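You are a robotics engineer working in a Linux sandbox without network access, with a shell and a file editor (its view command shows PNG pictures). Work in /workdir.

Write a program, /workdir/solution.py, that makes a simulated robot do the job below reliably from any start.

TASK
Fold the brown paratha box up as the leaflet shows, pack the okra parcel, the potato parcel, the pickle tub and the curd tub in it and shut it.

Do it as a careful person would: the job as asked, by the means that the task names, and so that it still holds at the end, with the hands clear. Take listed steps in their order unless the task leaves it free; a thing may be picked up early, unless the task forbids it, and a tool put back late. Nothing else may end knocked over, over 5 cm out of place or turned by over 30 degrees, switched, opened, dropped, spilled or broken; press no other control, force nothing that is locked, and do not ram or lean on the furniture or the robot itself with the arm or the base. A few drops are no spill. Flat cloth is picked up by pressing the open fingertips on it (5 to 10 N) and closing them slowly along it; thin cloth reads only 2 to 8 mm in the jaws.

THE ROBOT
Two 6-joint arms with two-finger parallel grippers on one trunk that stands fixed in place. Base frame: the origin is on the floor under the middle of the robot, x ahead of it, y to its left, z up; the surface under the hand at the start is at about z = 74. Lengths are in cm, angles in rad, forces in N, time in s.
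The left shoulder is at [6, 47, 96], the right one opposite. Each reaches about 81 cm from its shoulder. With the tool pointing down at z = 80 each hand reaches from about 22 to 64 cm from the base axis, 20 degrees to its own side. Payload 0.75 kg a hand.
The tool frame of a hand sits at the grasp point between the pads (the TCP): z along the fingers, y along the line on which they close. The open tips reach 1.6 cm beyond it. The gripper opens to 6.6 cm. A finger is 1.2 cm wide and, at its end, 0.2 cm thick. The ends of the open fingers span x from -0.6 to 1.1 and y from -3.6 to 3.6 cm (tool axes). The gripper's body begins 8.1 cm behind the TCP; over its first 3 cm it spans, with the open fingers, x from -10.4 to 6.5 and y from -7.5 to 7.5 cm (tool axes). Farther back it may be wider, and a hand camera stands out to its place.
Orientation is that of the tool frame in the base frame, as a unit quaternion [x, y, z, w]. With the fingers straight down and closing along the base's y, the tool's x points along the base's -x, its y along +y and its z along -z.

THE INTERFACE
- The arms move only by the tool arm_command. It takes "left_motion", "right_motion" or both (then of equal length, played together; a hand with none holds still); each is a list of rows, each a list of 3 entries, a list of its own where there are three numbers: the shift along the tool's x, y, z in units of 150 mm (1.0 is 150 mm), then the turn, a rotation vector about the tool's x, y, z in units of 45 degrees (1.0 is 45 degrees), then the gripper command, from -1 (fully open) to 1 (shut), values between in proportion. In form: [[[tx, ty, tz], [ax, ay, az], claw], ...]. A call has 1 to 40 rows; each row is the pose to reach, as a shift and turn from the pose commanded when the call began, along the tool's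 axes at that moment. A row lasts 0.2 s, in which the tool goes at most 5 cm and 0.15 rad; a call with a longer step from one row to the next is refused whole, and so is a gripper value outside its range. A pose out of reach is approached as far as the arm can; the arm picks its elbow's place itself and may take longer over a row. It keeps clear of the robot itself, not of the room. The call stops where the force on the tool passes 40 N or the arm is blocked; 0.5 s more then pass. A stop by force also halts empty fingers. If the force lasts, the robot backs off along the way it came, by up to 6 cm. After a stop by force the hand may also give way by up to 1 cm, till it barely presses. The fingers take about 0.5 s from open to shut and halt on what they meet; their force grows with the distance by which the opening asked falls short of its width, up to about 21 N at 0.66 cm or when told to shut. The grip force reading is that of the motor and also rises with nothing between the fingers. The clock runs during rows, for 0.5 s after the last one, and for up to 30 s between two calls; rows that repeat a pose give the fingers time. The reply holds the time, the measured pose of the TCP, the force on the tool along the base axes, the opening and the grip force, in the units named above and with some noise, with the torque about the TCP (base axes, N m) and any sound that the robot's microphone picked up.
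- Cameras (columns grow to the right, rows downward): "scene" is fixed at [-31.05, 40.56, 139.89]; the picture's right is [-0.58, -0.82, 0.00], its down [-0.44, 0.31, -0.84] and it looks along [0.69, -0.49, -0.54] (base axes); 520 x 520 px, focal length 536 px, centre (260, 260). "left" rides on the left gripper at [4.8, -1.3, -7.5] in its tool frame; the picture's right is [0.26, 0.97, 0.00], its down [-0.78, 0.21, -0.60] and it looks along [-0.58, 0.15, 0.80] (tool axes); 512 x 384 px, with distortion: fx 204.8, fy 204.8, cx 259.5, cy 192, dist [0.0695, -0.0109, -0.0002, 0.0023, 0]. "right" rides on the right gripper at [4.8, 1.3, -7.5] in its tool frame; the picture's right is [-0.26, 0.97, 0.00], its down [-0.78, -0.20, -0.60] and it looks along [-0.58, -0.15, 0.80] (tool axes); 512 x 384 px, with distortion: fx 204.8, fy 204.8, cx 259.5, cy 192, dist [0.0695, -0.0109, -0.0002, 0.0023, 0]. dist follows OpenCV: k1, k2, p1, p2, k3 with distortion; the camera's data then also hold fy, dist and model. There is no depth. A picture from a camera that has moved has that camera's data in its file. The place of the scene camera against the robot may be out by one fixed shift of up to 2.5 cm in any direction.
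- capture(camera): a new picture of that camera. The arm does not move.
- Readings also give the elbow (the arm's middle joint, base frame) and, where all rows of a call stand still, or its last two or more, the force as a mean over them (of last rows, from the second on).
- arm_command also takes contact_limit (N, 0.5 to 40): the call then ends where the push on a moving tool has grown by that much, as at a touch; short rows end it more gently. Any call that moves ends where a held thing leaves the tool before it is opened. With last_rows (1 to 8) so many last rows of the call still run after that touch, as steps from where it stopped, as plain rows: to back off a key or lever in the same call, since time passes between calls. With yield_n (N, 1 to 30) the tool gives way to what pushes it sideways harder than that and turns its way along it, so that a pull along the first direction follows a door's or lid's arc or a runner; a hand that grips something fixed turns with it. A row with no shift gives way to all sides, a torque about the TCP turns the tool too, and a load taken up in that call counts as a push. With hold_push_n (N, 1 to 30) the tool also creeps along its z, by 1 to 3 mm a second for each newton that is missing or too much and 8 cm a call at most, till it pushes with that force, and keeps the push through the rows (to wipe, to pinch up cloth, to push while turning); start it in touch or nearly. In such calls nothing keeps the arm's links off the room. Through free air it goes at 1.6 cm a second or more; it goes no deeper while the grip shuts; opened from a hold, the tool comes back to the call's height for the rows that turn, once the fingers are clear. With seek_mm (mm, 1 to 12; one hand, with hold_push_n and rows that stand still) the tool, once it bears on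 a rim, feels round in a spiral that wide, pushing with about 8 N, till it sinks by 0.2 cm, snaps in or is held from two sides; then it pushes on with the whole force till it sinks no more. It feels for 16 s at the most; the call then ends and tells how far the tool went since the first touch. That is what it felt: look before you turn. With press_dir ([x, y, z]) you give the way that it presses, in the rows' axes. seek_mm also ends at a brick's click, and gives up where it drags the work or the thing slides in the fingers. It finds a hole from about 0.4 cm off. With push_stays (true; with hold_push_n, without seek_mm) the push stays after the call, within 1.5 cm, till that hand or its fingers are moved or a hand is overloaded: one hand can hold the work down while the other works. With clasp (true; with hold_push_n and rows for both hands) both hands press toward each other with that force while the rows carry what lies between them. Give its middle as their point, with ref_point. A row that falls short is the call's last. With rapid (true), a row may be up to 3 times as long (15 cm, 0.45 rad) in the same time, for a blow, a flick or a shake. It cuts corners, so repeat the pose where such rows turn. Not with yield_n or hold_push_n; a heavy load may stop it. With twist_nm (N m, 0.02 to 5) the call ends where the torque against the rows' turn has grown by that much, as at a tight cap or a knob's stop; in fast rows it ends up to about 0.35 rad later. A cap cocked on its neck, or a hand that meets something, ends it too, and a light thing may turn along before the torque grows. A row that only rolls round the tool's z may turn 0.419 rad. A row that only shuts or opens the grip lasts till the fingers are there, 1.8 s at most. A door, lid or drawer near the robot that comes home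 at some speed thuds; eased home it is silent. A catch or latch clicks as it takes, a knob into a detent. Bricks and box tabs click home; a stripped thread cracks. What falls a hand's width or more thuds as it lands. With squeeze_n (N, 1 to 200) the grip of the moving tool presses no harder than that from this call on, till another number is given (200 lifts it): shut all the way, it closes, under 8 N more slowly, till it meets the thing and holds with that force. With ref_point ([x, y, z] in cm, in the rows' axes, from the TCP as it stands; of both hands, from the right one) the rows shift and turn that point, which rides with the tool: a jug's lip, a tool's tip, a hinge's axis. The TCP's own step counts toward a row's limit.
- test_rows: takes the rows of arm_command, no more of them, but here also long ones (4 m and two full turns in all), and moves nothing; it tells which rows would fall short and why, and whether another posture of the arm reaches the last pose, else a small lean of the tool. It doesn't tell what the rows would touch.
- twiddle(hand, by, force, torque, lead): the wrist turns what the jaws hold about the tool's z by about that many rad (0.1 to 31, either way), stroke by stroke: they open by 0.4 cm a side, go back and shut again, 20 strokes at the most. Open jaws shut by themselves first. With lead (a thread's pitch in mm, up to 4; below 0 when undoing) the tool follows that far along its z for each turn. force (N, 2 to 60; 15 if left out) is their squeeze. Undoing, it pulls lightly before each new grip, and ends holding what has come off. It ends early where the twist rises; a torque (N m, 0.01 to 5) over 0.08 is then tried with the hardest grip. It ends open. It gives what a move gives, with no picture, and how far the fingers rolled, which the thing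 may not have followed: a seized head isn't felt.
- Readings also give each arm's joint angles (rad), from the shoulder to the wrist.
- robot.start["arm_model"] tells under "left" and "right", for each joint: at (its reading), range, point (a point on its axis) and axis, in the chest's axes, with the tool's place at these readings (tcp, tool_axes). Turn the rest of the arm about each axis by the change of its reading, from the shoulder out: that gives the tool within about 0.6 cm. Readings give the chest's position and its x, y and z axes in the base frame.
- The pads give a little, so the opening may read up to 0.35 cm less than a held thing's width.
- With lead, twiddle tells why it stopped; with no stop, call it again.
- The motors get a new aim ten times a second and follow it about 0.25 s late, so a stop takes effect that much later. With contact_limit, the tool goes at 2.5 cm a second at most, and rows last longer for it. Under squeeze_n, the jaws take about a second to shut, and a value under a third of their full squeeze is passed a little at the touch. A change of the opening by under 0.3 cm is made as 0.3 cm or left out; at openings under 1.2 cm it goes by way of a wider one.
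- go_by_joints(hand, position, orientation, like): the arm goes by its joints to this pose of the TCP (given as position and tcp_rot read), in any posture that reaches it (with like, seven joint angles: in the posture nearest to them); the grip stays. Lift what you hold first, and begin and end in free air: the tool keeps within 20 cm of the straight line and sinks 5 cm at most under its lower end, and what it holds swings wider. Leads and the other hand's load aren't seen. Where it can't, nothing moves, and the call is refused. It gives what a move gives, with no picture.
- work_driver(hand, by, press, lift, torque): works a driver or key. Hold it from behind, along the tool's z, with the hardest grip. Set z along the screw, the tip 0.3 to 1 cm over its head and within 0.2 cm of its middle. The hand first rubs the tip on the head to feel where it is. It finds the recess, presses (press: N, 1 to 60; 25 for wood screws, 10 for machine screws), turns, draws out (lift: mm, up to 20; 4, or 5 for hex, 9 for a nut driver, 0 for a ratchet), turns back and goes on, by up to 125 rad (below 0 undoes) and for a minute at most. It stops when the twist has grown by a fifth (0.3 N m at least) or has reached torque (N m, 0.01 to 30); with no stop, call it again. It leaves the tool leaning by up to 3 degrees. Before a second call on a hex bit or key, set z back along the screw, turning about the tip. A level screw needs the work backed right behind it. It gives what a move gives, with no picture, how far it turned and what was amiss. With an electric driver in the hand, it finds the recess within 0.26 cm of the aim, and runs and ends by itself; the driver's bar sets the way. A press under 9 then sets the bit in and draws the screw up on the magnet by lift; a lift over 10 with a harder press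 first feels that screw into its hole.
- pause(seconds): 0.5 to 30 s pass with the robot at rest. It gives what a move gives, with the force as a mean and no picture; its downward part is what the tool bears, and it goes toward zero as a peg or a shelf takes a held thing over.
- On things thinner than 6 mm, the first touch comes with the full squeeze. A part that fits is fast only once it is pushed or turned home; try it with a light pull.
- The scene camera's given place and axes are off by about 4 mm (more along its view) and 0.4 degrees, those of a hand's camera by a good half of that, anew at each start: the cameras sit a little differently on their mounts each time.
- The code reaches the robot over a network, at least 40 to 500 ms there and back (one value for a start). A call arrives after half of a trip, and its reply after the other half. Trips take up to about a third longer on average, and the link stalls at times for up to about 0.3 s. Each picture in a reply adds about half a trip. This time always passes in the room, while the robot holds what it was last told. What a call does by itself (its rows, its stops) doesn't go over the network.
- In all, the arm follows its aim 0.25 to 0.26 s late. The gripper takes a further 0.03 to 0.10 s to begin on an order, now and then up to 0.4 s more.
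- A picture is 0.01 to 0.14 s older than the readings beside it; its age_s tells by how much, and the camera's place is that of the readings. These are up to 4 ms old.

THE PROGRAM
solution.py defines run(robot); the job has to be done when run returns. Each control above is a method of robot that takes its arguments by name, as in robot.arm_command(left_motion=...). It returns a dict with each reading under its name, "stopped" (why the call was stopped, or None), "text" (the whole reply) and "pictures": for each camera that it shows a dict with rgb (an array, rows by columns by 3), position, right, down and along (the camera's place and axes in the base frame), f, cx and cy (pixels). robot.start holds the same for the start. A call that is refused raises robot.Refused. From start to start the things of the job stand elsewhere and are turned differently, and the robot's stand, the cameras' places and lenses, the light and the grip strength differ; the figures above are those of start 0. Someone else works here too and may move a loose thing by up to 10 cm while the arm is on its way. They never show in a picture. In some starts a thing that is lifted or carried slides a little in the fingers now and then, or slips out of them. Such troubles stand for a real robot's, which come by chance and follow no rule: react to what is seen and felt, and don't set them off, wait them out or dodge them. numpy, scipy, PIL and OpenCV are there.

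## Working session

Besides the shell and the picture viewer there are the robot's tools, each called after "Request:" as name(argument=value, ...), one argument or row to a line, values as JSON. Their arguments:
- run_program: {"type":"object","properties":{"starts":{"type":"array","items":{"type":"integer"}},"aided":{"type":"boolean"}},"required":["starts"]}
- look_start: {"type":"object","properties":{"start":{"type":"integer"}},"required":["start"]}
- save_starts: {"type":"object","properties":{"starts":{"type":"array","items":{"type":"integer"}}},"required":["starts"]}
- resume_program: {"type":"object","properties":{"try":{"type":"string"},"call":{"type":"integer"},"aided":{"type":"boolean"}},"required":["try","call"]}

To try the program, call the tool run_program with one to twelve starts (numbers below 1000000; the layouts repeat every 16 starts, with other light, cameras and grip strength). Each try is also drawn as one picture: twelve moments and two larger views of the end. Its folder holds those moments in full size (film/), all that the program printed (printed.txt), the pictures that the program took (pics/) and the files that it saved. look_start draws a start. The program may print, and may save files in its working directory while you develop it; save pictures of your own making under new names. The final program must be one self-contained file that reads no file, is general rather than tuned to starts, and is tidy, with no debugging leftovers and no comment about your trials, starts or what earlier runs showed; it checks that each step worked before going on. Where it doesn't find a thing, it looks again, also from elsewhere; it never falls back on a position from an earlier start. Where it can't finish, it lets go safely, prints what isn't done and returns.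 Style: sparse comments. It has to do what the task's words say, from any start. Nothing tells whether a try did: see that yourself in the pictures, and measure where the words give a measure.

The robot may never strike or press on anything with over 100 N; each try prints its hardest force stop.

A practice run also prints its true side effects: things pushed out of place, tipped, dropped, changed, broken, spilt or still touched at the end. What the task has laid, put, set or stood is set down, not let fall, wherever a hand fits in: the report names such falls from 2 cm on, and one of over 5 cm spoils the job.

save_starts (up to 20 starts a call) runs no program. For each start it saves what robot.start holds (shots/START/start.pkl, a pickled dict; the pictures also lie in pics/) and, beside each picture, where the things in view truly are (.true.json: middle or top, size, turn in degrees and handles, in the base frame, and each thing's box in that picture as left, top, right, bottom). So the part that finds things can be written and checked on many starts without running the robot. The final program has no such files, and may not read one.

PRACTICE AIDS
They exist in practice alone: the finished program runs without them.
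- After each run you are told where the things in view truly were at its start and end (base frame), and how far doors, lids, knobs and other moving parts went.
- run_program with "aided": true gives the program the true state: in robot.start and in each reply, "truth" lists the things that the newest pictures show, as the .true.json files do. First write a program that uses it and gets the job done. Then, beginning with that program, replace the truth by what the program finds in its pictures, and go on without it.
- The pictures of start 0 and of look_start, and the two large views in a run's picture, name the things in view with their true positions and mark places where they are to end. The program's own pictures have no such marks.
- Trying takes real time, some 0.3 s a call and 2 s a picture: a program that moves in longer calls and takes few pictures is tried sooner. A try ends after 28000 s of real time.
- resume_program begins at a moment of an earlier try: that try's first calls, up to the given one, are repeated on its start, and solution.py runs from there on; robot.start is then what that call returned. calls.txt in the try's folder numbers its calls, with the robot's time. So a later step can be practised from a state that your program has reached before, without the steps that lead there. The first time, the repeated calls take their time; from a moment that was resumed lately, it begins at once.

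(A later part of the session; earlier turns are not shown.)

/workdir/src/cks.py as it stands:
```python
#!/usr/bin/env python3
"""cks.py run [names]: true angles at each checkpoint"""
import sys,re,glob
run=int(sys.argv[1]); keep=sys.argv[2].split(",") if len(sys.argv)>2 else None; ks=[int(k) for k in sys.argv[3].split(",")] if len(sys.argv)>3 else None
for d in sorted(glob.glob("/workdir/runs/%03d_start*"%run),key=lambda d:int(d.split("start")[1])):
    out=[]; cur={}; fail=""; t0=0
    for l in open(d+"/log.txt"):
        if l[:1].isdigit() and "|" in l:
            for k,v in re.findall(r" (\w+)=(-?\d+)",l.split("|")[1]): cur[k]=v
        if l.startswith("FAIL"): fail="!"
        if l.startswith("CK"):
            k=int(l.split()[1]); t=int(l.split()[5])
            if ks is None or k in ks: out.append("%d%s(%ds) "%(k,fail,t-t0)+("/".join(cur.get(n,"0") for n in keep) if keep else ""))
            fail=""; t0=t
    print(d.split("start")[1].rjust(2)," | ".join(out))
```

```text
truly, at the start (base frame, cm): brown paratha box middle [33.2, -23.1, 74.1], turned -172.0 degrees; okra parcel middle [40.9, 16.9, 75.6], turned -87.0 degrees; brown paratha box inside top [33.2, -23.3, 74.2], turned -172.0 degrees; potato parcel middle [41.4, 10.2, 75.6], turned -85.0 degrees; pickle tub middle [53.2, 18.0, 75.8], turned -86.0 degrees; curd tub middle [53.7, 10.8, 75.8], turned -86.0 degrees; brown paratha box left side middle [45.3, -21.4, 74.1], turned to 0.0 degrees (shut 90.0, open 0.0); brown paratha box left back ear middle [47.0, -33.8, 74.1], turned to 0.0 degrees (shut 90.0, open 0.0); brown paratha box back wall middle [35.0, -35.6, 74.1], turned to -0.0 degrees (shut 90.0, open 0.0); brown paratha box left front ear middle [43.4, -8.9, 74.1], turned to -0.0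 degrees (shut 90.0, open 0.0); brown paratha box front wall middle [31.4, -10.7, 74.1], turned to -0.0 degrees (shut 90.0, open 0.0); brown paratha box wall top middle [31.0, -7.9, 74.1], turned to -0.0 degrees (shut 90.0, open 0.0); order tray middle [45.9, 13.9, 74.6], turned -86.0 degrees; brown paratha box right side middle [21.1, -24.9, 74.1], turned to 0.0 degrees (shut 90.0, open 0.0); brown paratha box inner wall middle [30.6, -5.1, 74.1], turned to -0.0 degrees (shut 90.0, open 0.0); brown paratha box right back ear middle [22.9, -37.3, 74.1], turned to 0.0 degrees (shut 90.0, open 0.0)
truly, at the end (base frame, cm): brown paratha box middle [29.8, -8.8, 74.1], turned -161.0 degrees; okra parcel middle [31.9, -14.3, 75.4], turned 108.0 degrees; brown paratha box inside top [29.9, -8.9, 74.2], turned -161.0 degrees; potato parcel middle [29.8, -9.0, 75.4], turned 108.0 degrees; pickle tub middle [31.3, -2.2, 75.6], turned -106.0 degrees; curd tub middle [24.5, -4.6, 75.6], turned -102.0 degrees; brown paratha box left back ear middle [39.5, -15.8, 76.7], turned to 89.2 degrees (shut 90.0, open 0.0); brown paratha box right back ear middle [26.5, -20.3, 76.7], turned to 88.0 degrees (shut 90.0, open 0.0); brown paratha box back wall middle [33.9, -20.7, 74.1], turned to 0.0 degrees (shut 90.0, open 0.0); brown paratha box lid middle [37.5, -31.2, 78.6], turned to 27.7 degrees (shut 90.0, open 0.0); brown paratha box left lid wing middle [45.8, -27.7, 80.6], turned to 98.4 degrees (shut 90.0, open 0.0); brown paratha box right lid wing middle [28.7, -33.5, 80.6], turned to 94.3 degrees (shut 90.0, open 0.0); brown paratha box left side middle [38.9, -5.7, 76.7], turned to 89.6 degrees (shut 90.0, open 0.0); brown paratha box right side middle [20.7, -11.9, 76.7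], turned to 89.0 degrees (shut 90.0, open 0.0); brown paratha box wall top middle [26.7, 0.4, 79.3], turned to 85.0 degrees (shut 90.0, open 0.0); brown paratha box lid flap middle [40.3, -39.2, 85.2], turned to 62.8 degrees (shut 90.0, open 0.0)
truly, parts that move: brown paratha box left side turns from 90 (shut) to 0 (open) degrees: 0 at the start, 0 to 156.3 on the way, 89.6 at the end; brown paratha box left back ear turns from 90 (shut) to 0 (open) degrees: 0 at the start, -54 to 172 on the way, 89.2 at the end; brown paratha box back wall turns from 90 (shut) to 0 (open) degrees: -0 at the start, -1 to 43.3 on the way, 0 at the end; brown paratha box left front ear turns from 90 (shut) to 0 (open) degrees: -0 at the start, -54.1 to 132.2 on the way, 89.6 at the end; brown paratha box front wall turns from 90 (shut) to 0 (open) degrees: -0 at the start, -2.9 to 90.5 on the way, 89.5 at the end; brown paratha box wall top turns from 90 (shut) to 0 (open) degrees: -0 at the start, -0.2 to 87.8 on the way, 85 at the end; brown paratha box right side turns from 90 (shut) to 0 (open) degrees: 0 at the start, 0 to 159.6 on the way, 89 at the end; brown paratha box inner wall turns from 90 (shut) to 0 (open) degrees: -0 at the start, -0.1 to 154.4 on the way, 94.1 at the end

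start 15: the program ran to its end; ended at 1107 s after 723 calls; force stops 3, the hardest at 52 N; side effects: none; picture: runs/068_start15/film.png
truly, at the start (base frame, cm): brown paratha box middle [35.1, -20.5, 74.1], turned -175.0 degrees; okra parcel middle [49.2, 15.7, 75.6], turned 96.0 degrees; brown paratha box inside top [35.1, -20.6, 74.2], turned -175.0 degrees; potato parcel middle [48.3, 22.5, 75.6], turned 98.0 degrees; pickle tub middle [37.0, 14.0, 75.8], turned 97.0 degrees; curd tub middle [36.1, 21.1, 75.8], turned 97.0 degrees; brown paratha box front wall middle [34.1, -7.9, 74.1], turned to -0.0 degrees (shut 90.0, open 0.0); brown paratha box wall top middle [33.8, -5.1, 74.1], turned to -0.0 degrees (shut 90.0, open 0.0); brown paratha box inner wall middle [33.6, -2.3, 74.1], turned to -0.0 degrees (shut 90.0, open 0.0); order tray middle [44.0, 18.5, 74.6], turned 97.0 degrees; brown paratha box right front ear middle [21.9, -8.9, 74.1], turned to -0.0 degrees (shut 90.0, open 0.0); brown paratha box left front ear middle [46.2, -6.9, 74.1], turned to -0.0 degrees (shut 90.0, open 0.0); brown paratha box right side middle [22.9, -21.5, 74.1], turned to 0.0 degrees (shut 90.0, open 0.0); brown paratha box left side middle [47.3, -19.5, 74.1], turned to 0.0 degrees (shut 90.0, open 0.0); brown paratha box back wall middle [36.1, -33.0, 74.1], turned to -0.0 degrees (shut 90.0, open 0.0); brown paratha box right back ear middle [24.0, -33.9, 74.1], turned to 0.0 degrees (shut 90.0, open 0.0)
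truly, at the end (base frame, cm): brown paratha box middle [54.2, -24.4, 74.2], turned 89.0 degrees; okra parcel middle [49.2, 15.7, 75.6], turned 96.0 degrees; brown paratha box inside top [54.1, -24.4, 74.3], turned 89.0 degrees; potato parcel middle [48.3, 22.5, 75.6], turned 98.0 degrees; pickle tub middle [37.0, 14.0, 75.8], turned 97.0 degrees; curd tub middle [36.1, 21.1, 75.8], turned 97.0 degrees; brown paratha box right lid wing middle [29.4, -12.7, 75.7], turned to 28.6 degrees (shut 90.0, open 0.0); brown paratha box lid middle [29.5, -23.8, 74.7], turned to 5.4 degrees (shut 90.0, open 0.0); brown paratha box right back ear middle [43.7, -17.0, 76.9], turned to 68.6 degrees (shut 90.0, open 0.0); brown paratha box left lid wing middle [29.0, -32.9, 76.8], turned to 93.1 degrees (shut 90.0, open 0.0); brown paratha box back wall middle [41.6, -24.1, 74.2], turned to -2.3 degrees (shut 90.0, open 0.0); brown paratha box left back ear middle [43.3, -31.2, 76.9], turned to 68.9 degrees (shut 90.0, open 0.0); brown paratha box right side middle [54.5, -14.7, 76.8], turned to 88.7 degrees (shut 90.0, open 0.0); order tray middle [44.0, 18.5, 74.6], turned 97.0 degrees; brown paratha box left side middle [54.0, -34.0, 76.8], turned to 88.7 degrees (shut 90.0, open 0.0); brown paratha box wall top middle [64.0, -24.6, 79.4], turned to 76.8 degrees (shut 90.0, open 0.0)
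truly, parts that move: brown paratha box front wall turns from 90 (shut) to 0 (open) degrees: -0 at the start, -2.2 to 90.5 on the way, 89.6 at the end; brown paratha box wall top turns from 90 (shut) to 0 (open) degrees: -0 at the start, -0.3 to 87.3 on the way, 76.8 at the end; brown paratha box inner wall turns from 90 (shut) to 0 (open) degrees: -0 at the start, -0.1 to 153.5 on the way, 102.3 at the end; brown paratha box right front ear turns from 90 (shut) to 0 (open) degrees: -0 at the start, -55.1 to 131.3 on the way, 89.6 at the end; brown paratha box left front ear turns from 90 (shut) to 0 (open) degrees: -0 at the start, -73.4 to 130 on the way, 89.8 at the end; brown paratha box right side turns from 90 (shut) to 0 (open) degrees: 0 at the start, 0 to 156.7 on the way, 88.7 at the end; brown paratha box left side turns from 90 (shut) to 0 (open) degrees: 0 at the start, 0 to 162 on the way, 88.7 at the end; brown paratha box back wall turns from 90 (shut) to 0 (open) degrees: -0 at the start, -3.9 to 7.8 on the way, -2.3 at the end

start 16: the program ran to its end; ended at 2125 s after 1396 calls; force stops 0; side effects: none; picture: runs/068_start16/film.png
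truly, at the start (base frame, cm): brown paratha box middle [30.2, -18.8, 74.1], turned 143.0 degrees; okra parcel middle [43.9, 25.2, 75.6], turned -124.0 degrees; brown paratha box inside top [30.2, -18.9, 74.2], turned 143.0 degrees; potato parcel middle [40.2, 19.5, 75.6], turned -122.0 degrees; pickle tub middle [54.4, 18.8, 75.8], turned -123.0 degrees; curd tub middle [50.5, 12.7, 75.8], turned -123.0 degrees; brown paratha box front wall middle [37.8, -8.8, 74.1], turned to -0.0 degrees (shut 90.0, open 0.0); brown paratha box wall top middle [39.5, -6.5, 74.1], turned to -0.0 degrees (shut 90.0, open 0.0); brown paratha box inner wall middle [41.1, -4.3, 74.1], turned to -0.0 degrees (shut 90.0, open 0.0); brown paratha box right front ear middle [28.1, -1.4, 74.1], turned to -0.0 degrees (shut 90.0, open 0.0); brown paratha box right side middle [20.4, -11.5, 74.1], turned to 0.0 degrees (shut 90.0, open 0.0); brown paratha box left front ear middle [47.6, -16.0, 74.1], turned to -0.0 degrees (shut 90.0, open 0.0); brown paratha box left side middle [40.0, -26.2, 74.1], turned to -0.0 degrees (shut 90.0, open 0.0); brown paratha box back wall middle [22.7, -28.9, 74.1], turned to -0.0 degrees (shut 90.0, open 0.0); order tray middle [46.1, 19.8, 74.6], turned -123.0 degrees; brown paratha box left back ear middle [32.5, -36.1, 74.1], turned to 0.0 degrees (shut 90.0, open 0.0)
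truly, at the end (base frame, cm): brown paratha box middle [34.4, -26.1, 74.1], turned -160.0 degrees; okra parcel middle [36.8, -31.2, 75.4], turned 111.0 degrees; brown paratha box inside top [34.5, -26.2, 74.2], turned -160.0 degrees; potato parcel middle [34.5, -25.9, 75.4], turned 109.0 degrees; pickle tub middle [36.2, -19.4, 75.6], turned -131.0 degrees; curd tub middle [28.8, -21.9, 75.6], turned -133.0 degrees; brown paratha box wall top middle [31.1, -16.9, 79.3], turned to 85.8 degrees (shut 90.0, open 0.0); brown paratha box right front ear middle [24.8, -19.2, 76.7], turned to 89.6 degrees (shut 90.0, open 0.0); brown paratha box inner wall middle [31.2, -17.2, 76.8], turned to 93.4 degrees (shut 90.0, open 0.0); brown paratha box front wall middle [31.0, -16.7, 76.7], turned to 89.5 degrees (shut 90.0, open 0.0); brown paratha box right side middle [25.4, -29.4, 76.7], turned to 89.8 degrees (shut 90.0, open 0.0); brown paratha box left side middle [43.5, -22.8, 76.7], turned to 89.5 degrees (shut 90.0, open 0.0); brown paratha box right back ear middle [31.4, -37.7, 76.7], turned to 87.0 degrees (shut 90.0, open 0.0); brown paratha box left back ear middle [44.2, -32.9, 76.7], turned to 89.0 degrees (shut 90.0, open 0.0); brown paratha box back wall middle [38.7, -37.8, 74.9], turned to 18.8 degrees (shut 90.0, open 0.0); brown paratha box right lid wing middle [33.8, -51.0, 81.7], turned to 95.7 degrees (shut 90.0, open 0.0)
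truly, parts that move: brown paratha box front wall turns from 90 (shut) to 0 (open) degrees: -0 at the start, -3.6 to 90.5 on the way, 89.5 at the end; brown paratha box wall top turns from 90 (shut) to 0 (open) degrees: -0 at the start, -0.3 to 88.2 on the way, 85.8 at the end; brown paratha box inner wall turns from 90 (shut) to 0 (open) degrees: -0 at the start, -0 to 154.3 on the way, 93.4 at the end; brown paratha box right front ear turns from 90 (shut) to 0 (open) degrees: -0 at the start, -60.9 to 129.7 on the way, 89.6 at the end; brown paratha box right side turns from 90 (shut) to 0 (open) degrees: 0 at the start, 0 to 158.2 on the way, 89.8 at the end; brown paratha box left front ear turns from 90 (shut) to 0 (open) degrees: -0 at the start, -59.4 to 130.4 on the way, 89.6 at the end; brown paratha box left side turns from 90 (shut) to 0 (open) degrees: -0 at the start, -0 to 157.8 on the way, 89.5 at the end; brown paratha box back wall turns from 90 (shut) to 0 (open) degrees: -0 at the start, -2.3 to 19.2 on the way, 18.8 at the end

start 18: the program ran to its end; ended at 1725 s after 1149 calls; force stops 0; side effects: none; picture: runs/068_start18/film.png
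truly, at the start (base frame, cm): brown paratha box middle [34.7, -37.1, 74.1], turned -177.0 degrees; okra parcel middle [44.2, 1.4, 75.6], turned 99.0 degrees; brown paratha box inside top [34.7, -37.2, 74.2], turned -177.0 degrees; potato parcel middle [43.0, 8.1, 75.6], turned 101.0 degrees; pickle tub middle [32.1, -0.9, 75.8], turned 100.0 degrees; curd tub middle [30.8, 6.1, 75.8], turned 100.0 degrees; brown paratha box wall top middle [33.9, -21.7, 74.1], turned to -0.0 degrees (shut 90.0, open 0.0); brown paratha box front wall middle [34.0, -24.6, 74.1], turned to -0.0 degrees (shut 90.0, open 0.0); brown paratha box inner wall middle [33.7, -18.9, 74.1], turned to -0.0 degrees (shut 90.0, open 0.0); brown paratha box left front ear middle [46.2, -23.8, 74.1], turned to -0.0 degrees (shut 90.0, open 0.0); brown paratha box right front ear middle [21.9, -25.2, 74.1], turned to -0.0 degrees (shut 90.0, open 0.0); order tray middle [38.9, 3.9, 74.6], turned 100.0 degrees; brown paratha box left side middle [46.9, -36.4, 74.1], turned to 0.0 degrees (shut 90.0, open 0.0); brown paratha box right side middle [22.6, -37.8, 74.1], turned to 0.0 degrees (shut 90.0, open 0.0); leaflet middle [64.8, -30.0, 87.3], turned -89.0 degrees; brown paratha box back wall middle [35.4, -49.7, 74.1], turned to -0.0 degrees (shut 90.0, open 0.0)
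truly, at the end (base frame, cm): brown paratha box middle [38.9, -24.2, 74.1], turned 164.0 degrees; okra parcel middle [37.7, -29.8, 75.4], turned -107.0 degrees; brown paratha box inside top [38.9, -24.3, 74.2], turned 164.0 degrees; potato parcel middle [38.9, -24.0, 75.4], turned -106.0 degrees; pickle tub middle [44.5, -19.8, 75.6], turned 102.0 degrees; curd tub middle [37.2, -17.8, 75.6], turned 71.0 degrees; brown paratha box right side middle [29.7, -21.5, 76.7], turned to 89.2 degrees (shut 90.0, open 0.0); brown paratha box right back ear middle [29.6, -31.6, 76.7], turned to 89.6 degrees (shut 90.0, open 0.0); brown paratha box wall top middle [41.7, -14.8, 79.3], turned to 85.6 degrees (shut 90.0, open 0.0); brown paratha box inner wall middle [41.6, -15.1, 76.8], turned to 93.6 degrees (shut 90.0, open 0.0); brown paratha box front wall middle [41.7, -14.6, 76.7], turned to 89.5 degrees (shut 90.0, open 0.0); brown paratha box left back ear middle [42.8, -35.2, 76.6], turned to 94.5 degrees (shut 90.0, open 0.0); brown paratha box back wall middle [35.4, -36.2, 74.1], turned to 0.0 degrees (shut 90.0, open 0.0); brown paratha box left side middle [48.1, -26.9, 76.7], turned to 90.5 degrees (shut 90.0, open 0.0); okra tiffin tier middle [37.3, 57.5, 76.4], turned -90.0 degrees; brown paratha box right lid wing middle [20.9, -45.1, 74.1], turned to 1.3 degrees (shut 90.0, open 0.0)
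truly, parts that move: brown paratha box wall top turns from 90 (shut) to 0 (open) degrees: -0 at the start, -0.1 to 88.2 on the way, 85.6 at the end; brown paratha box front wall turns from 90 (shut) to 0 (open) degrees: -0 at the start, -2.3 to 90.5 on the way, 89.5 at the end; brown paratha box inner wall turns from 90 (shut) to 0 (open) degrees: -0 at the start, -0.1 to 153.6 on the way, 93.6 at the end; brown paratha box left front ear turns from 90 (shut) to 0 (open) degrees: -0 at the start, -58.4 to 125.9 on the way, 89.6 at the end; brown paratha box right front ear turns from 90 (shut) to 0 (open) degrees: -0 at the start, -77.7 to 128.5 on the way, 89.6 at the end; brown paratha box left side turns from 90 (shut) to 0 (open) degrees: 0 at the start, 0 to 157.5 on the way, 90.5 at the end; brown paratha box right side turns from 90 (shut) to 0 (open) degrees: 0 at the start, 0 to 164 on the way, 89.2 at the end; brown paratha box back wall turns from 90 (shut) to 0 (open) degrees: -0 at the start, -1.6 to 1.7 on the way, 0 at the end

start 19: the program ran to its end; ended at 1607 s after 1118 calls; force stops 2, the hardest at 40 N; side effects: none; picture: runs/068_start19/film.png
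truly, at the start (base frame, cm): brown paratha box middle [36.3, -29.7, 74.1], turned -166.0 degrees; okra parcel middle [37.1, 1.5, 75.6], turned 24.0 degrees; brown paratha box inside top [36.4, -29.8, 74.2], turned -166.0 degrees; potato parcel middle [43.2, 4.3, 75.6], turned 26.0 degrees; pickle tub middle [31.7, 12.6, 75.8], turned 25.0 degrees; curd tub middle [38.3, 15.6, 75.8], turned 25.0 degrees; order tray middle [38.1, 7.3, 74.6], turned 25.0 degrees; brown paratha box inner wall middle [32.1, -12.0, 74.1], turned to 0.0 degrees (shut 90.0, open 0.0); brown paratha box left side middle [48.2, -26.8, 74.1], turned to 0.0 degrees (shut 90.0, open 0.0); brown paratha box wall top middle [32.7, -14.7, 74.1], turned to -0.0 degrees (shut 90.0, open 0.0); brown paratha box front wall middle [33.4, -17.4, 74.1], turned to -0.0 degrees (shut 90.0, open 0.0); brown paratha box left front ear middle [45.2, -14.5, 74.1], turned to -0.0 degrees (shut 90.0, open 0.0); brown paratha box back wall middle [39.3, -41.9, 74.1], turned to -0.0 degrees (shut 90.0, open 0.0); leaflet middle [65.5, -32.9, 87.3], turned -85.0 degrees; brown paratha box right side middle [24.5, -32.5, 74.1], turned to 0.0 degrees (shut 90.0, open 0.0); brown paratha box left back ear middle [51.1, -39.0, 74.1], turned to 0.0 degrees (shut 90.0, open 0.0)
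truly, at the end (base frame, cm): brown paratha box middle [38.0, -21.9, 74.1], turned 168.0 degrees; okra parcel middle [37.1, -27.8, 75.4], turned -102.0 degrees; brown paratha box inside top [37.9, -22.0, 74.2], turned 168.0 degrees; potato parcel middle [37.9, -21.9, 75.4], turned -102.0 degrees; pickle tub middle [43.5, -17.0, 75.6], turned 169.0 degrees; curd tub middle [35.9, -15.9, 75.6], turned -12.0 degrees; brown paratha box right side middle [28.5, -20.0, 76.7], turned to 89.1 degrees (shut 90.0, open 0.0); brown paratha box right back ear middle [29.3, -30.0, 76.7], turned to 90.6 degrees (shut 90.0, open 0.0); brown paratha box wall top middle [39.9, -12.4, 79.3], turned to 85.4 degrees (shut 90.0, open 0.0); brown paratha box right front ear middle [33.4, -11.0, 76.7], turned to 89.6 degrees (shut 90.0, open 0.0); brown paratha box inner wall middle [39.9, -12.6, 76.8], turned to 93.8 degrees (shut 90.0, open 0.0); brown paratha box front wall middle [40.0, -12.1, 76.7], turned to 89.5 degrees (shut 90.0, open 0.0); brown paratha box left back ear middle [42.7, -32.6, 76.7], turned to 94.6 degrees (shut 90.0, open 0.0); brown paratha box left side middle [47.4, -23.9, 76.7], turned to 90.0 degrees (shut 90.0, open 0.0); brown paratha box back wall middle [35.4, -34.2, 74.1], turned to 0.0 degrees (shut 90.0, open 0.0); brown paratha box right lid wing middle [21.7, -44.2, 74.1], turned to 0.7 degrees (shut 90.0, open 0.0)
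truly, parts that move: brown paratha box inner wall turns from 90 (shut) to 0 (open) degrees: 0 at the start, -0.2 to 150.3 on the way, 93.8 at the end; brown paratha box left side turns from 90 (shut) to 0 (open) degrees: 0 at the start, 0 to 165.3 on the way, 90 at the end; brown paratha box wall top turns from 90 (shut) to 0 (open) degrees: -0 at the start, -0.1 to 87.8 on the way, 85.4 at the end; brown paratha box front wall turns from 90 (shut) to 0 (open) degrees: -0 at the start, -2.9 to 90.5 on the way, 89.5 at the end; brown paratha box left front ear turns from 90 (shut) to 0 (open) degrees: -0 at the start, -80 to 128.6 on the way, 89.6 at the end; brown paratha box back wall turns from 90 (shut) to 0 (open) degrees: -0 at the start, -1.3 to 0.9 on the way, 0 at the end; brown paratha box right side turns from 90 (shut) to 0 (open) degrees: 0 at the start, 0 to 160 on the way, 89.1 at the end; brown paratha box left back ear turns from 90 (shut) to 0 (open) degrees: 0 at the start, -82 to 172 on the way, 94.6 at the end

start 20: the program ran to its end; ended at 1926 s after 1048 calls; force stops 1, the hardest at 40 N; side effects: none; picture: runs/068_start20/film.png
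truly, at the start (base frame, cm): brown paratha box middle [43.6, -25.6, 74.1], turned 175.0 degrees; okra parcel middle [63.8, 14.5, 75.6], turned 148.0 degrees; brown paratha box inside top [43.6, -25.7, 74.2], turned 175.0 degrees; potato parcel middle [58.0, 18.1, 75.6], turned 149.0 degrees; pickle tub middle [57.6, 3.9, 75.8], turned 149.0 degrees; curd tub middle [51.4, 7.7, 75.8], turned 149.0 degrees; brown paratha box right front ear middle [32.6, -11.9, 74.1], turned to -0.0 degrees (shut 90.0, open 0.0); brown paratha box right side middle [31.4, -24.5, 74.1], turned to 0.0 degrees (shut 90.0, open 0.0); brown paratha box front wall middle [44.7, -13.1, 74.1], turned to -0.0 degrees (shut 90.0, open 0.0); brown paratha box wall top middle [45.0, -10.3, 74.1], turned to -0.0 degrees (shut 90.0, open 0.0); brown paratha box inner wall middle [45.2, -7.5, 74.1], turned to -0.0 degrees (shut 90.0, open 0.0); brown paratha box right back ear middle [30.3, -37.0, 74.1], turned to 0.0 degrees (shut 90.0, open 0.0); brown paratha box left front ear middle [56.9, -14.1, 74.1], turned to -0.0 degrees (shut 90.0, open 0.0); brown paratha box back wall middle [42.5, -38.1, 74.1], turned to -0.0 degrees (shut 90.0, open 0.0); brown paratha box left side middle [55.8, -26.7, 74.1], turned to 0.0 degrees (shut 90.0, open 0.0); order tray middle [58.4, 12.2, 74.6], turned 149.0 degrees
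truly, at the end (base frame, cm): brown paratha box middle [35.4, -25.4, 74.1], turned -160.0 degrees; okra parcel middle [63.2, 14.8, 75.6], turned 150.0 degrees; brown paratha box inside top [35.4, -25.5, 74.2], turned -160.0 degrees; potato parcel middle [57.8, 18.2, 75.6], turned 149.0 degrees; pickle tub middle [57.5, 3.9, 75.8], turned 149.0 degrees; curd tub middle [51.4, 7.7, 75.8], turned 149.0 degrees; brown paratha box right lid wing middle [33.1, -51.9, 79.8], turned to 0.5 degrees (shut 90.0, open 0.0); brown paratha box lid flap middle [46.8, -56.1, 85.6], turned to 62.6 degrees (shut 90.0, open 0.0); order tray middle [58.4, 12.2, 74.6], turned 149.0 degrees; brown paratha box lid middle [43.6, -47.6, 79.6], turned to 3.2 degrees (shut 90.0, open 0.0); brown paratha box right back ear middle [32.4, -37.0, 76.7], turned to 87.9 degrees (shut 90.0, open 0.0); brown paratha box left lid wing middle [52.0, -44.0, 81.7], turned to 94.6 degrees (shut 90.0, open 0.0); brown paratha box back wall middle [39.7, -37.0, 75.0], turned to 19.8 degrees (shut 90.0, open 0.0); brown paratha box right side middle [26.3, -28.8, 76.7], turned to 89.3 degrees (shut 90.0, open 0.0); brown paratha box left back ear middle [45.1, -32.1, 76.7], turned to 90.6 degrees (shut 90.0, open 0.0); brown paratha box left side middle [44.4, -22.1, 76.7], turned to 90.2 degrees (shut 90.0, open 0.0)
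truly, parts that move: brown paratha box right front ear turns from 90 (shut) to 0 (open) degrees: -0 at the start, -65.2 to 129.7 on the way, 89.6 at the end; brown paratha box right side turns from 90 (shut) to 0 (open) degrees: 0 at the start, 0 to 159.4 on the way, 89.3 at the end; brown paratha box front wall turns from 90 (shut) to 0 (open) degrees: -0 at the start, -3.2 to 90.5 on the way, 89.5 at the end; brown paratha box wall top turns from 90 (shut) to 0 (open) degrees: -0 at the start, -0.1 to 87.9 on the way, 85.5 at the end; brown paratha box inner wall turns from 90 (shut) to 0 (open) degrees: -0 at the start, -0 to 153.4 on the way, 93.7 at the end; brown paratha box right back ear turns from 90 (shut) to 0 (open) degrees: 0 at the start, -65.1 to 168.9 on the way, 87.9 at the end; brown paratha box left front ear turns from 90 (shut) to 0 (open) degrees: -0 at the start, -49.9 to 134.5 on the way, 89.6 at the end; brown paratha box back wall turns from 90 (shut) to 0 (open) degrees: -0 at the start, -0.9 to 20.1 on the way, 19.8 at the end

start 21: the program ran to its end; ended at 1537 s after 1044 calls; force stops 0; side effects: ob tray was pushed out of place; picture: runs/068_start21/film.png
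truly, at the start (base frame, cm): brown paratha box middle [49.7, -27.2, 74.1], turned -171.0 degrees; okra parcel middle [58.0, 9.8, 75.6], turned 136.0 degrees; brown paratha box inside top [49.8, -27.4, 74.2], turned -171.0 degrees; potato parcel middle [53.0, 14.4, 75.6], turned 138.0 degrees; pickle tub middle [49.8, 0.6, 75.8], turned 137.0 degrees; curd tub middle [44.5, 5.5, 75.8], turned 137.0 degrees; brown paratha box right side middle [37.7, -29.2, 74.1], turned to 0.0 degrees (shut 90.0, open 0.0); brown paratha box right front ear middle [35.7, -16.7, 74.1], turned to -0.0 degrees (shut 90.0, open 0.0); brown paratha box front wall middle [47.7, -14.8, 74.1], turned to -0.0 degrees (shut 90.0, open 0.0); brown paratha box wall top middle [47.3, -12.0, 74.1], turned to -0.0 degrees (shut 90.0, open 0.0); brown paratha box inner wall middle [46.8, -9.3, 74.1], turned to -0.0 degrees (shut 90.0, open 0.0); brown paratha box right back ear middle [39.7, -41.5, 74.1], turned to 0.0 degrees (shut 90.0, open 0.0); brown paratha box back wall middle [51.7, -39.7, 74.1], turned to -0.0 degrees (shut 90.0, open 0.0); brown paratha box left side middle [61.8, -25.3, 74.1], turned to 0.0 degrees (shut 90.0, open 0.0); brown paratha box left front ear middle [59.8, -12.8, 74.1], turned to -0.0 degrees (shut 90.0, open 0.0); order tray middle [52.2, 8.6, 74.6], turned 137.0 degrees
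truly, at the end (base frame, cm): brown paratha box middle [33.5, -3.3, 74.1], turned -166.0 degrees; okra parcel middle [33.2, 14.4, 77.1], turned 154.0 degrees; brown paratha box inside top [33.5, -3.4, 74.2], turned -166.0 degrees; potato parcel middle [44.4, 22.9, 75.6], turned 104.0 degrees; pickle tub middle [36.1, 10.4, 75.8], turned 103.0 degrees; curd tub middle [30.1, 19.2, 75.8], turned 94.0 degrees; brown paratha box right back ear middle [29.3, -14.5, 76.7], turned to 86.8 degrees (shut 90.0, open 0.0); brown paratha box right lid wing middle [28.6, -30.3, 75.9], turned to -0.4 degrees (shut 90.0, open 0.0); brown paratha box lid middle [39.6, -27.2, 75.8], turned to 3.5 degrees (shut 90.0, open 0.0); brown paratha box back wall middle [36.6, -15.4, 74.3], turned to 4.4 degrees (shut 90.0, open 0.0); brown paratha box lid flap middle [42.1, -37.4, 79.1], turned to 53.9 degrees (shut 90.0, open 0.0); brown paratha box left lid wing middle [48.6, -25.0, 78.0], turned to 89.3 degrees (shut 90.0, open 0.0); brown paratha box left back ear middle [42.5, -11.1, 76.7], turned to 89.1 degrees (shut 90.0, open 0.0); brown paratha box right side middle [24.2, -5.6, 76.7], turned to 89.2 degrees (shut 90.0, open 0.0); brown paratha box left side middle [42.8, -0.9, 76.7], turned to 89.4 degrees (shut 90.0, open 0.0); brown paratha box wall top middle [31.1, 6.2, 79.3], turned to 85.0 degrees (shut 90.0, open 0.0)
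truly, parts that move: brown paratha box right side turns from 90 (shut) to 0 (open) degrees: 0 at the start, 0 to 161.7 on the way, 89.2 at the end; brown paratha box right front ear turns from 90 (shut) to 0 (open) degrees: -0 at the start, -72.7 to 123.3 on the way, 89.6 at the end; brown paratha box front wall turns from 90 (shut) to 0 (open) degrees: -0 at the start, -2.1 to 90.5 on the way, 89.5 at the end; brown paratha box wall top turns from 90 (shut) to 0 (open) degrees: -0 at the start, -0.1 to 87.6 on the way, 85 at the end; brown paratha box inner wall turns from 90 (shut) to 0 (open) degrees: -0 at the start, -0.1 to 153.9 on the way, 94 at the end; brown paratha box right back ear turns from 90 (shut) to 0 (open) degrees: 0 at the start, -73.9 to 170.8 on the way, 86.8 at the end; brown paratha box back wall turns from 90 (shut) to 0 (open) degrees: -0 at the start, -0.7 to 90.5 on the way, 4.4 at the end; brown paratha box left side turns from 90 (shut) to 0 (open) degrees: 0 at the start, 0 to 156.2 on the way, 89.4 at the end

start 22: the program ran to its end; ended at 1592 s after 1038 calls; force stops 1, the hardest at 42 N; side effects: none; picture: runs/068_start22/film.png
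truly, at the start (base frame, cm): brown paratha box middle [38.6, -13.0, 74.1], turned 173.0 degrees; okra parcel middle [44.7, 30.8, 75.6], turned -138.0 degrees; brown paratha box inside top [38.6, -13.1, 74.2], turned 173.0 degrees; potato parcel middle [39.7, 26.2, 75.6], turned -136.0 degrees; pickle tub middle [53.2, 21.9, 75.8], turned -137.0 degrees; curd tub middle [47.9, 17.0, 75.8], turned -137.0 degrees; brown paratha box right side middle [26.5, -11.6, 74.1], turned to 0.0 degrees (shut 90.0, open 0.0); brown paratha box right front ear middle [28.0, 1.0, 74.1], turned to -0.0 degrees (shut 90.0, open 0.0); brown paratha box front wall middle [40.1, -0.5, 74.1], turned to -0.0 degrees (shut 90.0, open 0.0); brown paratha box wall top middle [40.4, 2.3, 74.1], turned to -0.0 degrees (shut 90.0, open 0.0); brown paratha box inner wall middle [40.8, 5.1, 74.1], turned to -0.0 degrees (shut 90.0, open 0.0); brown paratha box right back ear middle [25.0, -24.0, 74.1], turned to 0.0 degrees (shut 90.0, open 0.0); order tray middle [45.5, 25.0, 74.6], turned -137.0 degrees; brown paratha box back wall middle [37.1, -25.5, 74.1], turned to -0.0 degrees (shut 90.0, open 0.0); brown paratha box left side middle [50.7, -14.5, 74.1], turned to 0.0 degrees (shut 90.0, open 0.0); brown paratha box left front ear middle [52.2, -1.9, 74.1], turned to -0.0 degrees (shut 90.0, open 0.0)
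truly, at the end (base frame, cm): brown paratha box middle [34.0, -19.9, 74.1], turned -163.0 degrees; okra parcel middle [35.8, -25.5, 75.4], turned 107.0 degrees; brown paratha box inside top [34.1, -20.0, 74.2], turned -163.0 degrees; potato parcel middle [33.9, -20.0, 75.4], turned 106.0 degrees; pickle tub middle [36.0, -13.5, 75.6], turned -161.0 degrees; curd tub middle [29.0, -15.9, 75.6], turned -133.0 degrees; brown paratha box wall top middle [31.2, -10.6, 79.3], turned to 85.9 degrees (shut 90.0, open 0.0); brown paratha box inner wall middle [31.3, -10.9, 76.8], turned to 93.3 degrees (shut 90.0, open 0.0); brown paratha box front wall middle [31.1, -10.4, 76.7], turned to 89.5 degrees (shut 90.0, open 0.0); brown paratha box left side middle [43.2, -17.1, 76.7], turned to 89.6 degrees (shut 90.0, open 0.0); brown paratha box right side middle [24.8, -22.7, 76.7], turned to 89.2 degrees (shut 90.0, open 0.0); brown paratha box left back ear middle [43.4, -27.3, 76.7], turned to 89.6 degrees (shut 90.0, open 0.0); brown paratha box right back ear middle [30.3, -31.4, 76.7], turned to 85.9 degrees (shut 90.0, open 0.0); brown paratha box back wall middle [37.7, -31.9, 74.4], turned to 7.5 degrees (shut 90.0, open 0.0); brown paratha box lid middle [40.9, -42.7, 79.0], turned to 18.5 degrees (shut 90.0, open 0.0); brown paratha box left lid wing middle [49.5, -39.5, 81.0], turned to 92.9 degrees (shut 90.0, open 0.0)
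truly, parts that move: brown paratha box right side turns from 90 (shut) to 0 (open) degrees: 0 at the start, 0 to 162.8 on the way, 89.2 at the end; brown paratha box right front ear turns from 90 (shut) to 0 (open) degrees: -0 at the start, -74.8 to 136.1 on the way, 89.6 at the end; brown paratha box front wall turns from 90 (shut) to 0 (open) degrees: -0 at the start, -2.9 to 90.5 on the way, 89.5 at the end; brown paratha box wall top turns from 90 (shut) to 0 (open) degrees: -0 at the start, -0.4 to 88.3 on the way, 85.9 at the end; brown paratha box inner wall turns from 90 (shut) to 0 (open) degrees: -0 at the start, -0 to 152.8 on the way, 93.3 at the end; brown paratha box right back ear turns from 90 (shut) to 0 (open) degrees: 0 at the start, -77.1 to 168.8 on the way, 85.9 at the end; brown paratha box back wall turns from 90 (shut) to 0 (open) degrees: -0 at the start, -1.3 to 90.5 on the way, 7.5 at the end; brown paratha box left side turns from 90 (shut) to 0 (open) degrees: 0 at the start, -0.1 to 163.7 on the way, 89.6 at the end

start 23: the program ran to its end; ended at 1603 s after 1046 calls; force stops 1, the hardest at 40 N; side effects: none; picture: runs/068_start23/film.png
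truly, at the start (base frame, cm): brown paratha box middle [33.8, -26.0, 74.1], turned 155.0 degrees; okra parcel middle [48.6, 15.3, 75.6], turned 179.0 degrees; brown paratha box inside top [33.8, -26.1, 74.2], turned 155.0 degrees; potato parcel middle [41.8, 15.3, 75.6], turned -179.0 degrees; pickle tub middle [48.7, 3.0, 75.8], turned 180.0 degrees; curd tub middle [41.5, 3.0, 75.8], turned 180.0 degrees; brown paratha box front wall middle [39.1, -14.6, 74.1], turned to -0.0 degrees (shut 90.0, open 0.0); brown paratha box wall top middle [40.3, -12.0, 74.1], turned to -0.0 degrees (shut 90.0, open 0.0); order tray middle [45.2, 10.5, 74.6], turned 180.0 degrees; brown paratha box inner wall middle [41.5, -9.5, 74.1], turned to -0.0 degrees (shut 90.0, open 0.0); brown paratha box right side middle [22.7, -20.9, 74.1], turned to 0.0 degrees (shut 90.0, open 0.0); brown paratha box left side middle [44.9, -31.1, 74.1], turned to -0.0 degrees (shut 90.0, open 0.0); brown paratha box right front ear middle [28.1, -9.4, 74.1], turned to -0.0 degrees (shut 90.0, open 0.0); brown paratha box left front ear middle [50.2, -19.6, 74.1], turned to -0.0 degrees (shut 90.0, open 0.0); brown paratha box back wall middle [28.6, -37.4, 74.1], turned to -0.0 degrees (shut 90.0, open 0.0); brown paratha box left back ear middle [39.6, -42.4, 74.1], turned to 0.0 degrees (shut 90.0, open 0.0)
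truly, at the end (base frame, cm): brown paratha box middle [42.7, -25.0, 74.1], turned 162.0 degrees; okra parcel middle [41.2, -30.7, 75.4], turned 72.0 degrees; brown paratha box inside top [42.7, -25.2, 74.2], turned 162.0 degrees; potato parcel middle [43.4, -24.9, 75.4], turned 70.0 degrees; pickle tub middle [48.3, -21.2, 75.6], turned 11.0 degrees; curd tub middle [41.3, -18.7, 75.6], turned 161.0 degrees; brown paratha box right lid wing middle [24.0, -45.3, 74.1], turned to 0.9 degrees (shut 90.0, open 0.0); brown paratha box right back ear middle [33.1, -32.1, 76.7], turned to 89.4 degrees (shut 90.0, open 0.0); brown paratha box lid middle [34.9, -48.5, 74.1], turned to -0.0 degrees (shut 90.0, open 0.0); brown paratha box back wall middle [38.7, -37.0, 74.1], turned to 0.0 degrees (shut 90.0, open 0.0); brown paratha box left back ear middle [46.0, -36.4, 76.6], turned to 89.0 degrees (shut 90.0, open 0.0); brown paratha box lid flap middle [31.2, -59.7, 74.1], turned to 0.0 degrees (shut 90.0, open 0.0); brown paratha box right side middle [33.6, -22.0, 76.7], turned to 89.0 degrees (shut 90.0, open 0.0); brown paratha box left lid wing middle [45.5, -52.5, 74.1], turned to 0.9 degrees (shut 90.0, open 0.0); brown paratha box left side middle [51.8, -28.1, 76.7], turned to 91.3 degrees (shut 90.0, open 0.0); okra tiffin tier middle [42.3, 62.5, 76.4], turned -90.0 degrees
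truly, parts that move: brown paratha box front wall turns from 90 (shut) to 0 (open) degrees: -0 at the start, -0.3 to 90.6 on the way, 89.5 at the end; brown paratha box wall top turns from 90 (shut) to 0 (open) degrees: -0 at the start, -0.1 to 87.5 on the way, 85 at the end; brown paratha box inner wall turns from 90 (shut) to 0 (open) degrees: -0 at the start, -0.1 to 155.5 on the way, 94.2 at the end; brown paratha box right side turns from 90 (shut) to 0 (open) degrees: 0 at the start, 0 to 160.4 on the way, 89 at the end; brown paratha box left side turns from 90 (shut) to 0 (open) degrees: -0 at the start, -0 to 161.9 on the way, 91.3 at the end; brown paratha box right front ear turns from 90 (shut) to 0 (open) degrees: -0 at the start, -68.7 to 137.4 on the way, 89.6 at the end; brown paratha box left front ear turns from 90 (shut) to 0 (open) degrees: -0 at the start, -72.4 to 130.2 on the way, 89.6 at the end; brown paratha box back wall turns from 90 (shut) to 0 (open) degrees: -0 at the start, -1.2 to 2.9 on the way, 0 at the end
```

```bash
cd /workdir/src; cp -r /workdir/src /workdir/src_068; ./cks.py 68; for s in 1 9 12 14 15 16 18 19 20 21 22 23; do grep -h "^FAIL" ../runs/068_start$s/log.txt | cut -c6-110 | sed "s/^/$s: /"; done
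```

```text
 1 1(73s)  | 2(222s)  | 3(117s)  | 4(99s)  | 5(61s)  | 6(89s)  | 7!(267s)  | 8(44s)  | 9!(232s)  | 10(194s)  | 11!(192s) 
 9 1(80s)  | 2(349s)  | 3(121s)  | 4(124s)  | 5(42s)  | 6(92s)  | 7(323s)  | 8(60s)  | 9(39s)  | 10(186s)  | 11(52s) 
12 1(79s)  | 2!(109s)  | 3!(123s)  | 4!(94s)  | 5!(88s)  | 6!(35s)  | 7!(0s)  | 8!(0s)  | 9!(0s)  | 10!(0s)  | 11!(0s) 
14 1(82s)  | 2(284s)  | 3(130s)  | 4(133s)  | 5(93s)  | 6(98s)  | 7(508s)  | 8(50s)  | 9(44s)  | 10(246s)  | 11!(120s) 
15 1(64s)  | 2(257s)  | 3(111s)  | 4(99s)  | 5(44s)  | 6(90s)  | 7!(209s)  | 8!(17s)  | 9!(102s)  | 10!(68s)  | 11!(45s) 
16 1(77s)  | 2!(800s)  | 3(155s)  | 4(109s)  | 5(109s)  | 6(91s)  | 7(414s)  | 8(45s)  | 9(66s)  | 10(259s) 
18 1(80s)  | 2(287s)  | 3(134s)  | 4(153s)  | 5(47s)  | 6(96s)  | 7!(313s)  | 8(69s)  | 9!(219s)  | 10(254s)  | 11!(73s) 
19 1(67s)  | 2(255s)  | 3(117s)  | 4(100s)  | 5(66s)  | 6(87s)  | 7!(265s)  | 8(59s)  | 9!(280s)  | 10(242s)  | 11!(68s) 
20 1(92s)  | 2(386s)  | 3(140s)  | 4(158s)  | 5(78s)  | 6(120s)  | 7!(524s)  | 8(75s)  | 9(77s)  | 10!(275s) 
21 1(77s)  | 2(283s)  | 3(122s)  | 4(102s)  | 5(44s)  | 6(92s)  | 7!(522s)  | 8(62s)  | 9(59s)  | 10!(106s)  | 11!(68s) 
22 1(78s)  | 2(260s)  | 3(142s)  | 4(135s)  | 5(50s)  | 6(90s)  | 7(369s)  | 8(40s)  | 9(62s)  | 10(255s)  | 11!(111s) 
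23 1(70s)  | 2(268s)  | 3(122s)  | 4(105s)  | 5(49s)  | 6(92s)  | 7!(295s)  | 8(53s)  | 9!(254s)  | 10(242s)  | 11!(53s) 
1: 620 lid_flaps Trouble('could not fold the lid flap')
1: 785 back_wall Trouble('could not raise the back wall')
1: 1019 shut Trouble('could not shut the lid with its flaps inside')
12: 118 sides Trouble('there is no place for the box at which the hands reach to fold the left side')
12: 186 ears Trouble('could not turn in the left front ear')
12: 263 inner_wall Trouble('could not fold the inner wall')
12: 335 front_wall Trouble('could not fold the front wall')
12: 363 roll Trouble('could not roll the front wall over and latch it')
12: 363 lid_flaps Trouble('there is no place for the box at which the hands reach to fold the left lid wing')
12: 363 back_ears Trouble('there is no place for the box at which the hands reach to set the back ears square
12: 363 back_wall Trouble('there is no place for the box at which the hands reach to set the back ears square
12: 363 pack Trouble('there is no place for the box at which the hands reach to pack the box')
12: 363 shut Trouble('there is no place for the box at which the hands reach to shut the lid with its flaps i
14: 1109 shut Trouble('could not shut the lid with its flaps inside')
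15: 615 lid_flaps Trouble('the box was lost from sight')
15: 623 back_ears Trouble('the box was lost from sight')
15: 666 back_wall Trouble('the box was lost from sight')
15: 696 pack Trouble('the box was lost from sight')
15: 723 shut Trouble('the box was lost from sight')
16: 559 sides Trouble('time is up')
18: 765 lid_flaps Trouble('could not fold the lid flap')
18: 947 back_wall Trouble('could not raise the back wall')
18: 1149 shut Trouble('the box was lost from sight')
19: 697 lid_flaps Trouble('could not fold the lid flap')
19: 915 back_wall Trouble('time is up')
19: 1118 shut Trouble('the box was lost from sight')
20: 830 lid_flaps Trouble('time is up')
20: 1048 pack Trouble('could not pack the okra parcel')
21: 889 lid_flaps Trouble('time is up')
21: 1009 pack Trouble('could not pack the okra parcel')
21: 1044 shut Trouble('the box was lost from sight')
22: 1038 shut Trouble('could not shut the lid with its flaps inside')
23: 678 lid_flaps Trouble('could not fold the lid flap')
23: 863 back_wall Trouble('time is up')
23: 1046 shut Trouble('the box was lost from sight')
```

```bash
cd /workdir/src; ./folds.py 68 all 6 | sed 's/\[k/[/g; s/ i[0-9.]* d[0-9.-]*\]/]/g' | cut -c1-900
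```

```text
== 1 lf@417[0] 0/0>-/0>0 | lf@432[0] 0/0>-/0>0 | lf@447[10] 0/0>-/0>0 | lf@464[0] 0/0>20/0>0 | lf@483[10] 0/0>-/0>0 | lf@498[0] 0/0>-/0>0 | lf@511[10] 0/0>-/0>0 | lf@525[10] 0/0>-/0>0 | lf@540[0] 0/0>-/0>0 | lf@555[20] 0/0>-/0>0 | lf@570[10] 0/0>-/0>0 | lf@586[0] 0/0>-/0>0 | lf@600[0] 0/0>20/0>0 | lf@616[20] 0/0>-/0>0 | BALK620
== 9 llw@531[20] 0/0>20/9>9 | llw@567[10] 7/10>70/58>29 | llw@584[20] 30/28>174/156>90 | lf@622[0] 0/1>51/50>21 | lf@631[0] 22/18>70/68>31 | lf@644[0] 35/28>119/116>60 | rlw@669[20] 0/0>-/0>0 | rlw@695[0] 0/0>20/0>0 | rlw@709[0] 0/0>51/49>20 | rlw@718[0] 21/20>174/158>93
== 12 BALK363
== 14 llw@521[20] 0/0>-/0>0 | llw@540[20] 0/0>-/0>0 | llw@557[20] 0/0>20/1>1 | llw@594[10] 0/0>-/0>0 | llw@611[10] 0/0>-/0>0 | llw@627[20] 0/1>20/13>13 | llw@640[20] 14/14>62/61>28 | llw@661[20] 27/27>150/152>86 | llw@684[20] 85/86>172/172>99 | lf@716[0] 0/1>-/1>1 | lf@728[0] 0/1>-/1>1 | lf@742[0] 0/1>51/47>19 | lf@751[0] 22/16>70/68>32 | lf@766[0] 36/30>120/121>62 | rlw@791[10] 0/0>-/0>0 | rlw@808[10] 0/0>51/48>20 | rlw@822[10] 22/19>76/71>34 | rlw@836[10] 35/34>173/162>95
== 15 llw@492[10] 0/1>51/51>22 | llw@502[10] 21/18>78/77>38 | llw@515[10] 42/36>174/164>94 | lf@555[0] 0/2>51/52>22 | lf@566[0] 22/21>118/121>64 | rlw@589[0] 0/0>51/49>20 | rlw@601[0] 22/20>79/80>38 | BALK615
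== 16 llw@892[0] 0/0>20/3>3 | llw@911[0] 0/3>-/3>3 | llw@929[0] 0/3>-/3>3 | llw@965[10] 0/4>20/22>22 | llw@978[10] 26/21>77/72>34 | llw@996[0] 38/33>173/163>93 | lf@1037[0] 0/0>51/51>21 | lf@1048[0] 22/21>118/119>64 | rlw@1079[0] 0/0>20/0>0 | rlw@1093[0] 0/0>-/0>0 | rlw@1109[0] 0/0>51/49>20 | rlw@1120[0] 20/20>89/96>49 | rlw@1138[0] 47/49>173/166>96
== 18 lf@524[0] 0/0>-/0>0 | lf@538[0] 0/0>20/0>0 | lf@565[0] 0/0>-/0>0 | lf@579[10] 0/0>-/0>0 | lf@594[0] 0/0>-/0>0 | lf@615[0] 0/0>-/0>0 | lf@631[10] 0/0>-/0>0 | lf@651[0] 0/0>-/0>0 | lf@665[10] 0/0>-/0>0 | lf@702[0] 0/0>-/0>0 | lf@716[10] 0/0>-/0>0 | lf@732[0] 0/0>-/0>0 | lf@746[20] 0/0>-/0>0 | lf@761[10] 0/0>-/0>0 | BALK765
== 19 lf@475[0] 0/0>-/0>0 | lf@489[0] 0/0>-/0>0 | lf@504[10] 0/0>-/0>0 | lf@518[0] 0/0>-/0>0 | lf@537[0] 0/0>-/0>0 | lf@552[10] 0/0>-/0>0 | lf@566[0] 0/0>-/0>0 | lf@595[0] 0/0>-/0>0 | lf@612[10] 0/0>-/0>0 | lf@626[10] 0/0>-/0>0 | lf@643[0] 0/0>-/0>0 | lf@659[0] 0/0>-/0>0 | lf@678[20] 0/0>-/0>0 | lf@693[10] 0/0>-/0>0 | BALK697
== 20 llw@550[10] 0/0>-/0>0 | llw@569[10] 0/0>-/0>0 | llw@589[10] 0/0>-/0>0 | llw@605[10] 0/0>-/0>0 | llw@619[0] 0/1>20/8>8 | llw@636[0] 0/10>-/10>10 | llw@653[0] 0/11>-/11>11 | llw@684[10] 0/12>51/56>25 | llw@701[10] 24/24>78/69>36 | llw@718[10] 37/36>172/163>95 | lf@748[0] 0/0>51/49>20 | lf@759[0] 25/20>82/83>42 | lf@775[0] 47/43>119/121>64 | rlw@811[0] 0/0>20/0>0 | rlw@827[0] 0/0>20/0>0 | BALK830
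== 21 llw@504[10] 0/0>-/0>0 | llw@520[10] 0/0>-/0>0 | llw@535[10] 0/1>20/0>0 | llw@555[10] 0/0>20/0>0 | llw@579[0] 0/0>-/0>0 | llw@595[10] 0/0>20/0>0 | llw@611[0] 0/0>-/0>0 | llw@629[0] 0/0>-/0>0 | llw@664[10] 0/0>-/0>0 | llw@680[20] 0/0>-/0>0 | llw@698[20] 0/0>20/6>6 | llw@714[20] 7/6>73/53>26 | llw@732[0] 29/26>173/157>89 | lf@770[0] 0/1>51/49>20 | lf@780[0] 22/19>118/118>62 | rlw@813[0] 0/0>20/0>0 | rlw@830[0] 0/0>20/0>0 | rlw@845[0] 0/0>-/0>0 | rlw@856[0] 0/0>20/0>0 | rlw@872[10] 0/0>-/0>0 | rlw@886[-10] 0/0>20/0>0 | BALK889
== 22 llw@509[0] 0/0>51/48>20 | llw@519[0] 17/20>77/77>37 | llw@548[10] 47/35>173/165>93 | lf@576[0] 0/0>51/44>18 | lf@586[0] 22/15>70/64>29 | lf@600[0] 34/29>121/125>64 | rlw@633[0] 0/0>-/0>0 | rlw@646[0] 0/0>20/0>0 | rlw@664[0] 0/0>20/0>0 | rlw@677[10] 0/0>-/0>0 | rlw@690[0] 0/0>20/0>0 | rlw@705[10] 0/0>20/4>4 | rlw@716[0] 0/4>51/51>21 | rlw@726[0] 22/21>175/159>91
== 23 lf@459[0] 0/0>-/0>0 | lf@484[0] 0/0>-/0>0 | lf@500[10] 0/0>-/0>0 | lf@514[0] 0/0>-/0>0 | lf@529[10] 0/0>-/0>0 | lf@545[0] 0/0>-/0>0 | lf@562[10] 0/0>-/0>0 | lf@578[10] 0/0>20/0>0 | lf@595[0] 0/0>-/0>0 | lf@612[20] 0/0>-/0>0 | lf@630[10] 0/0>-/0>0 | lf@644[0] 0/0>-/0>0 | lf@659[20] 0/0>-/0>0 | lf@674[0] 0/0>-/0>0 | BALK678
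```

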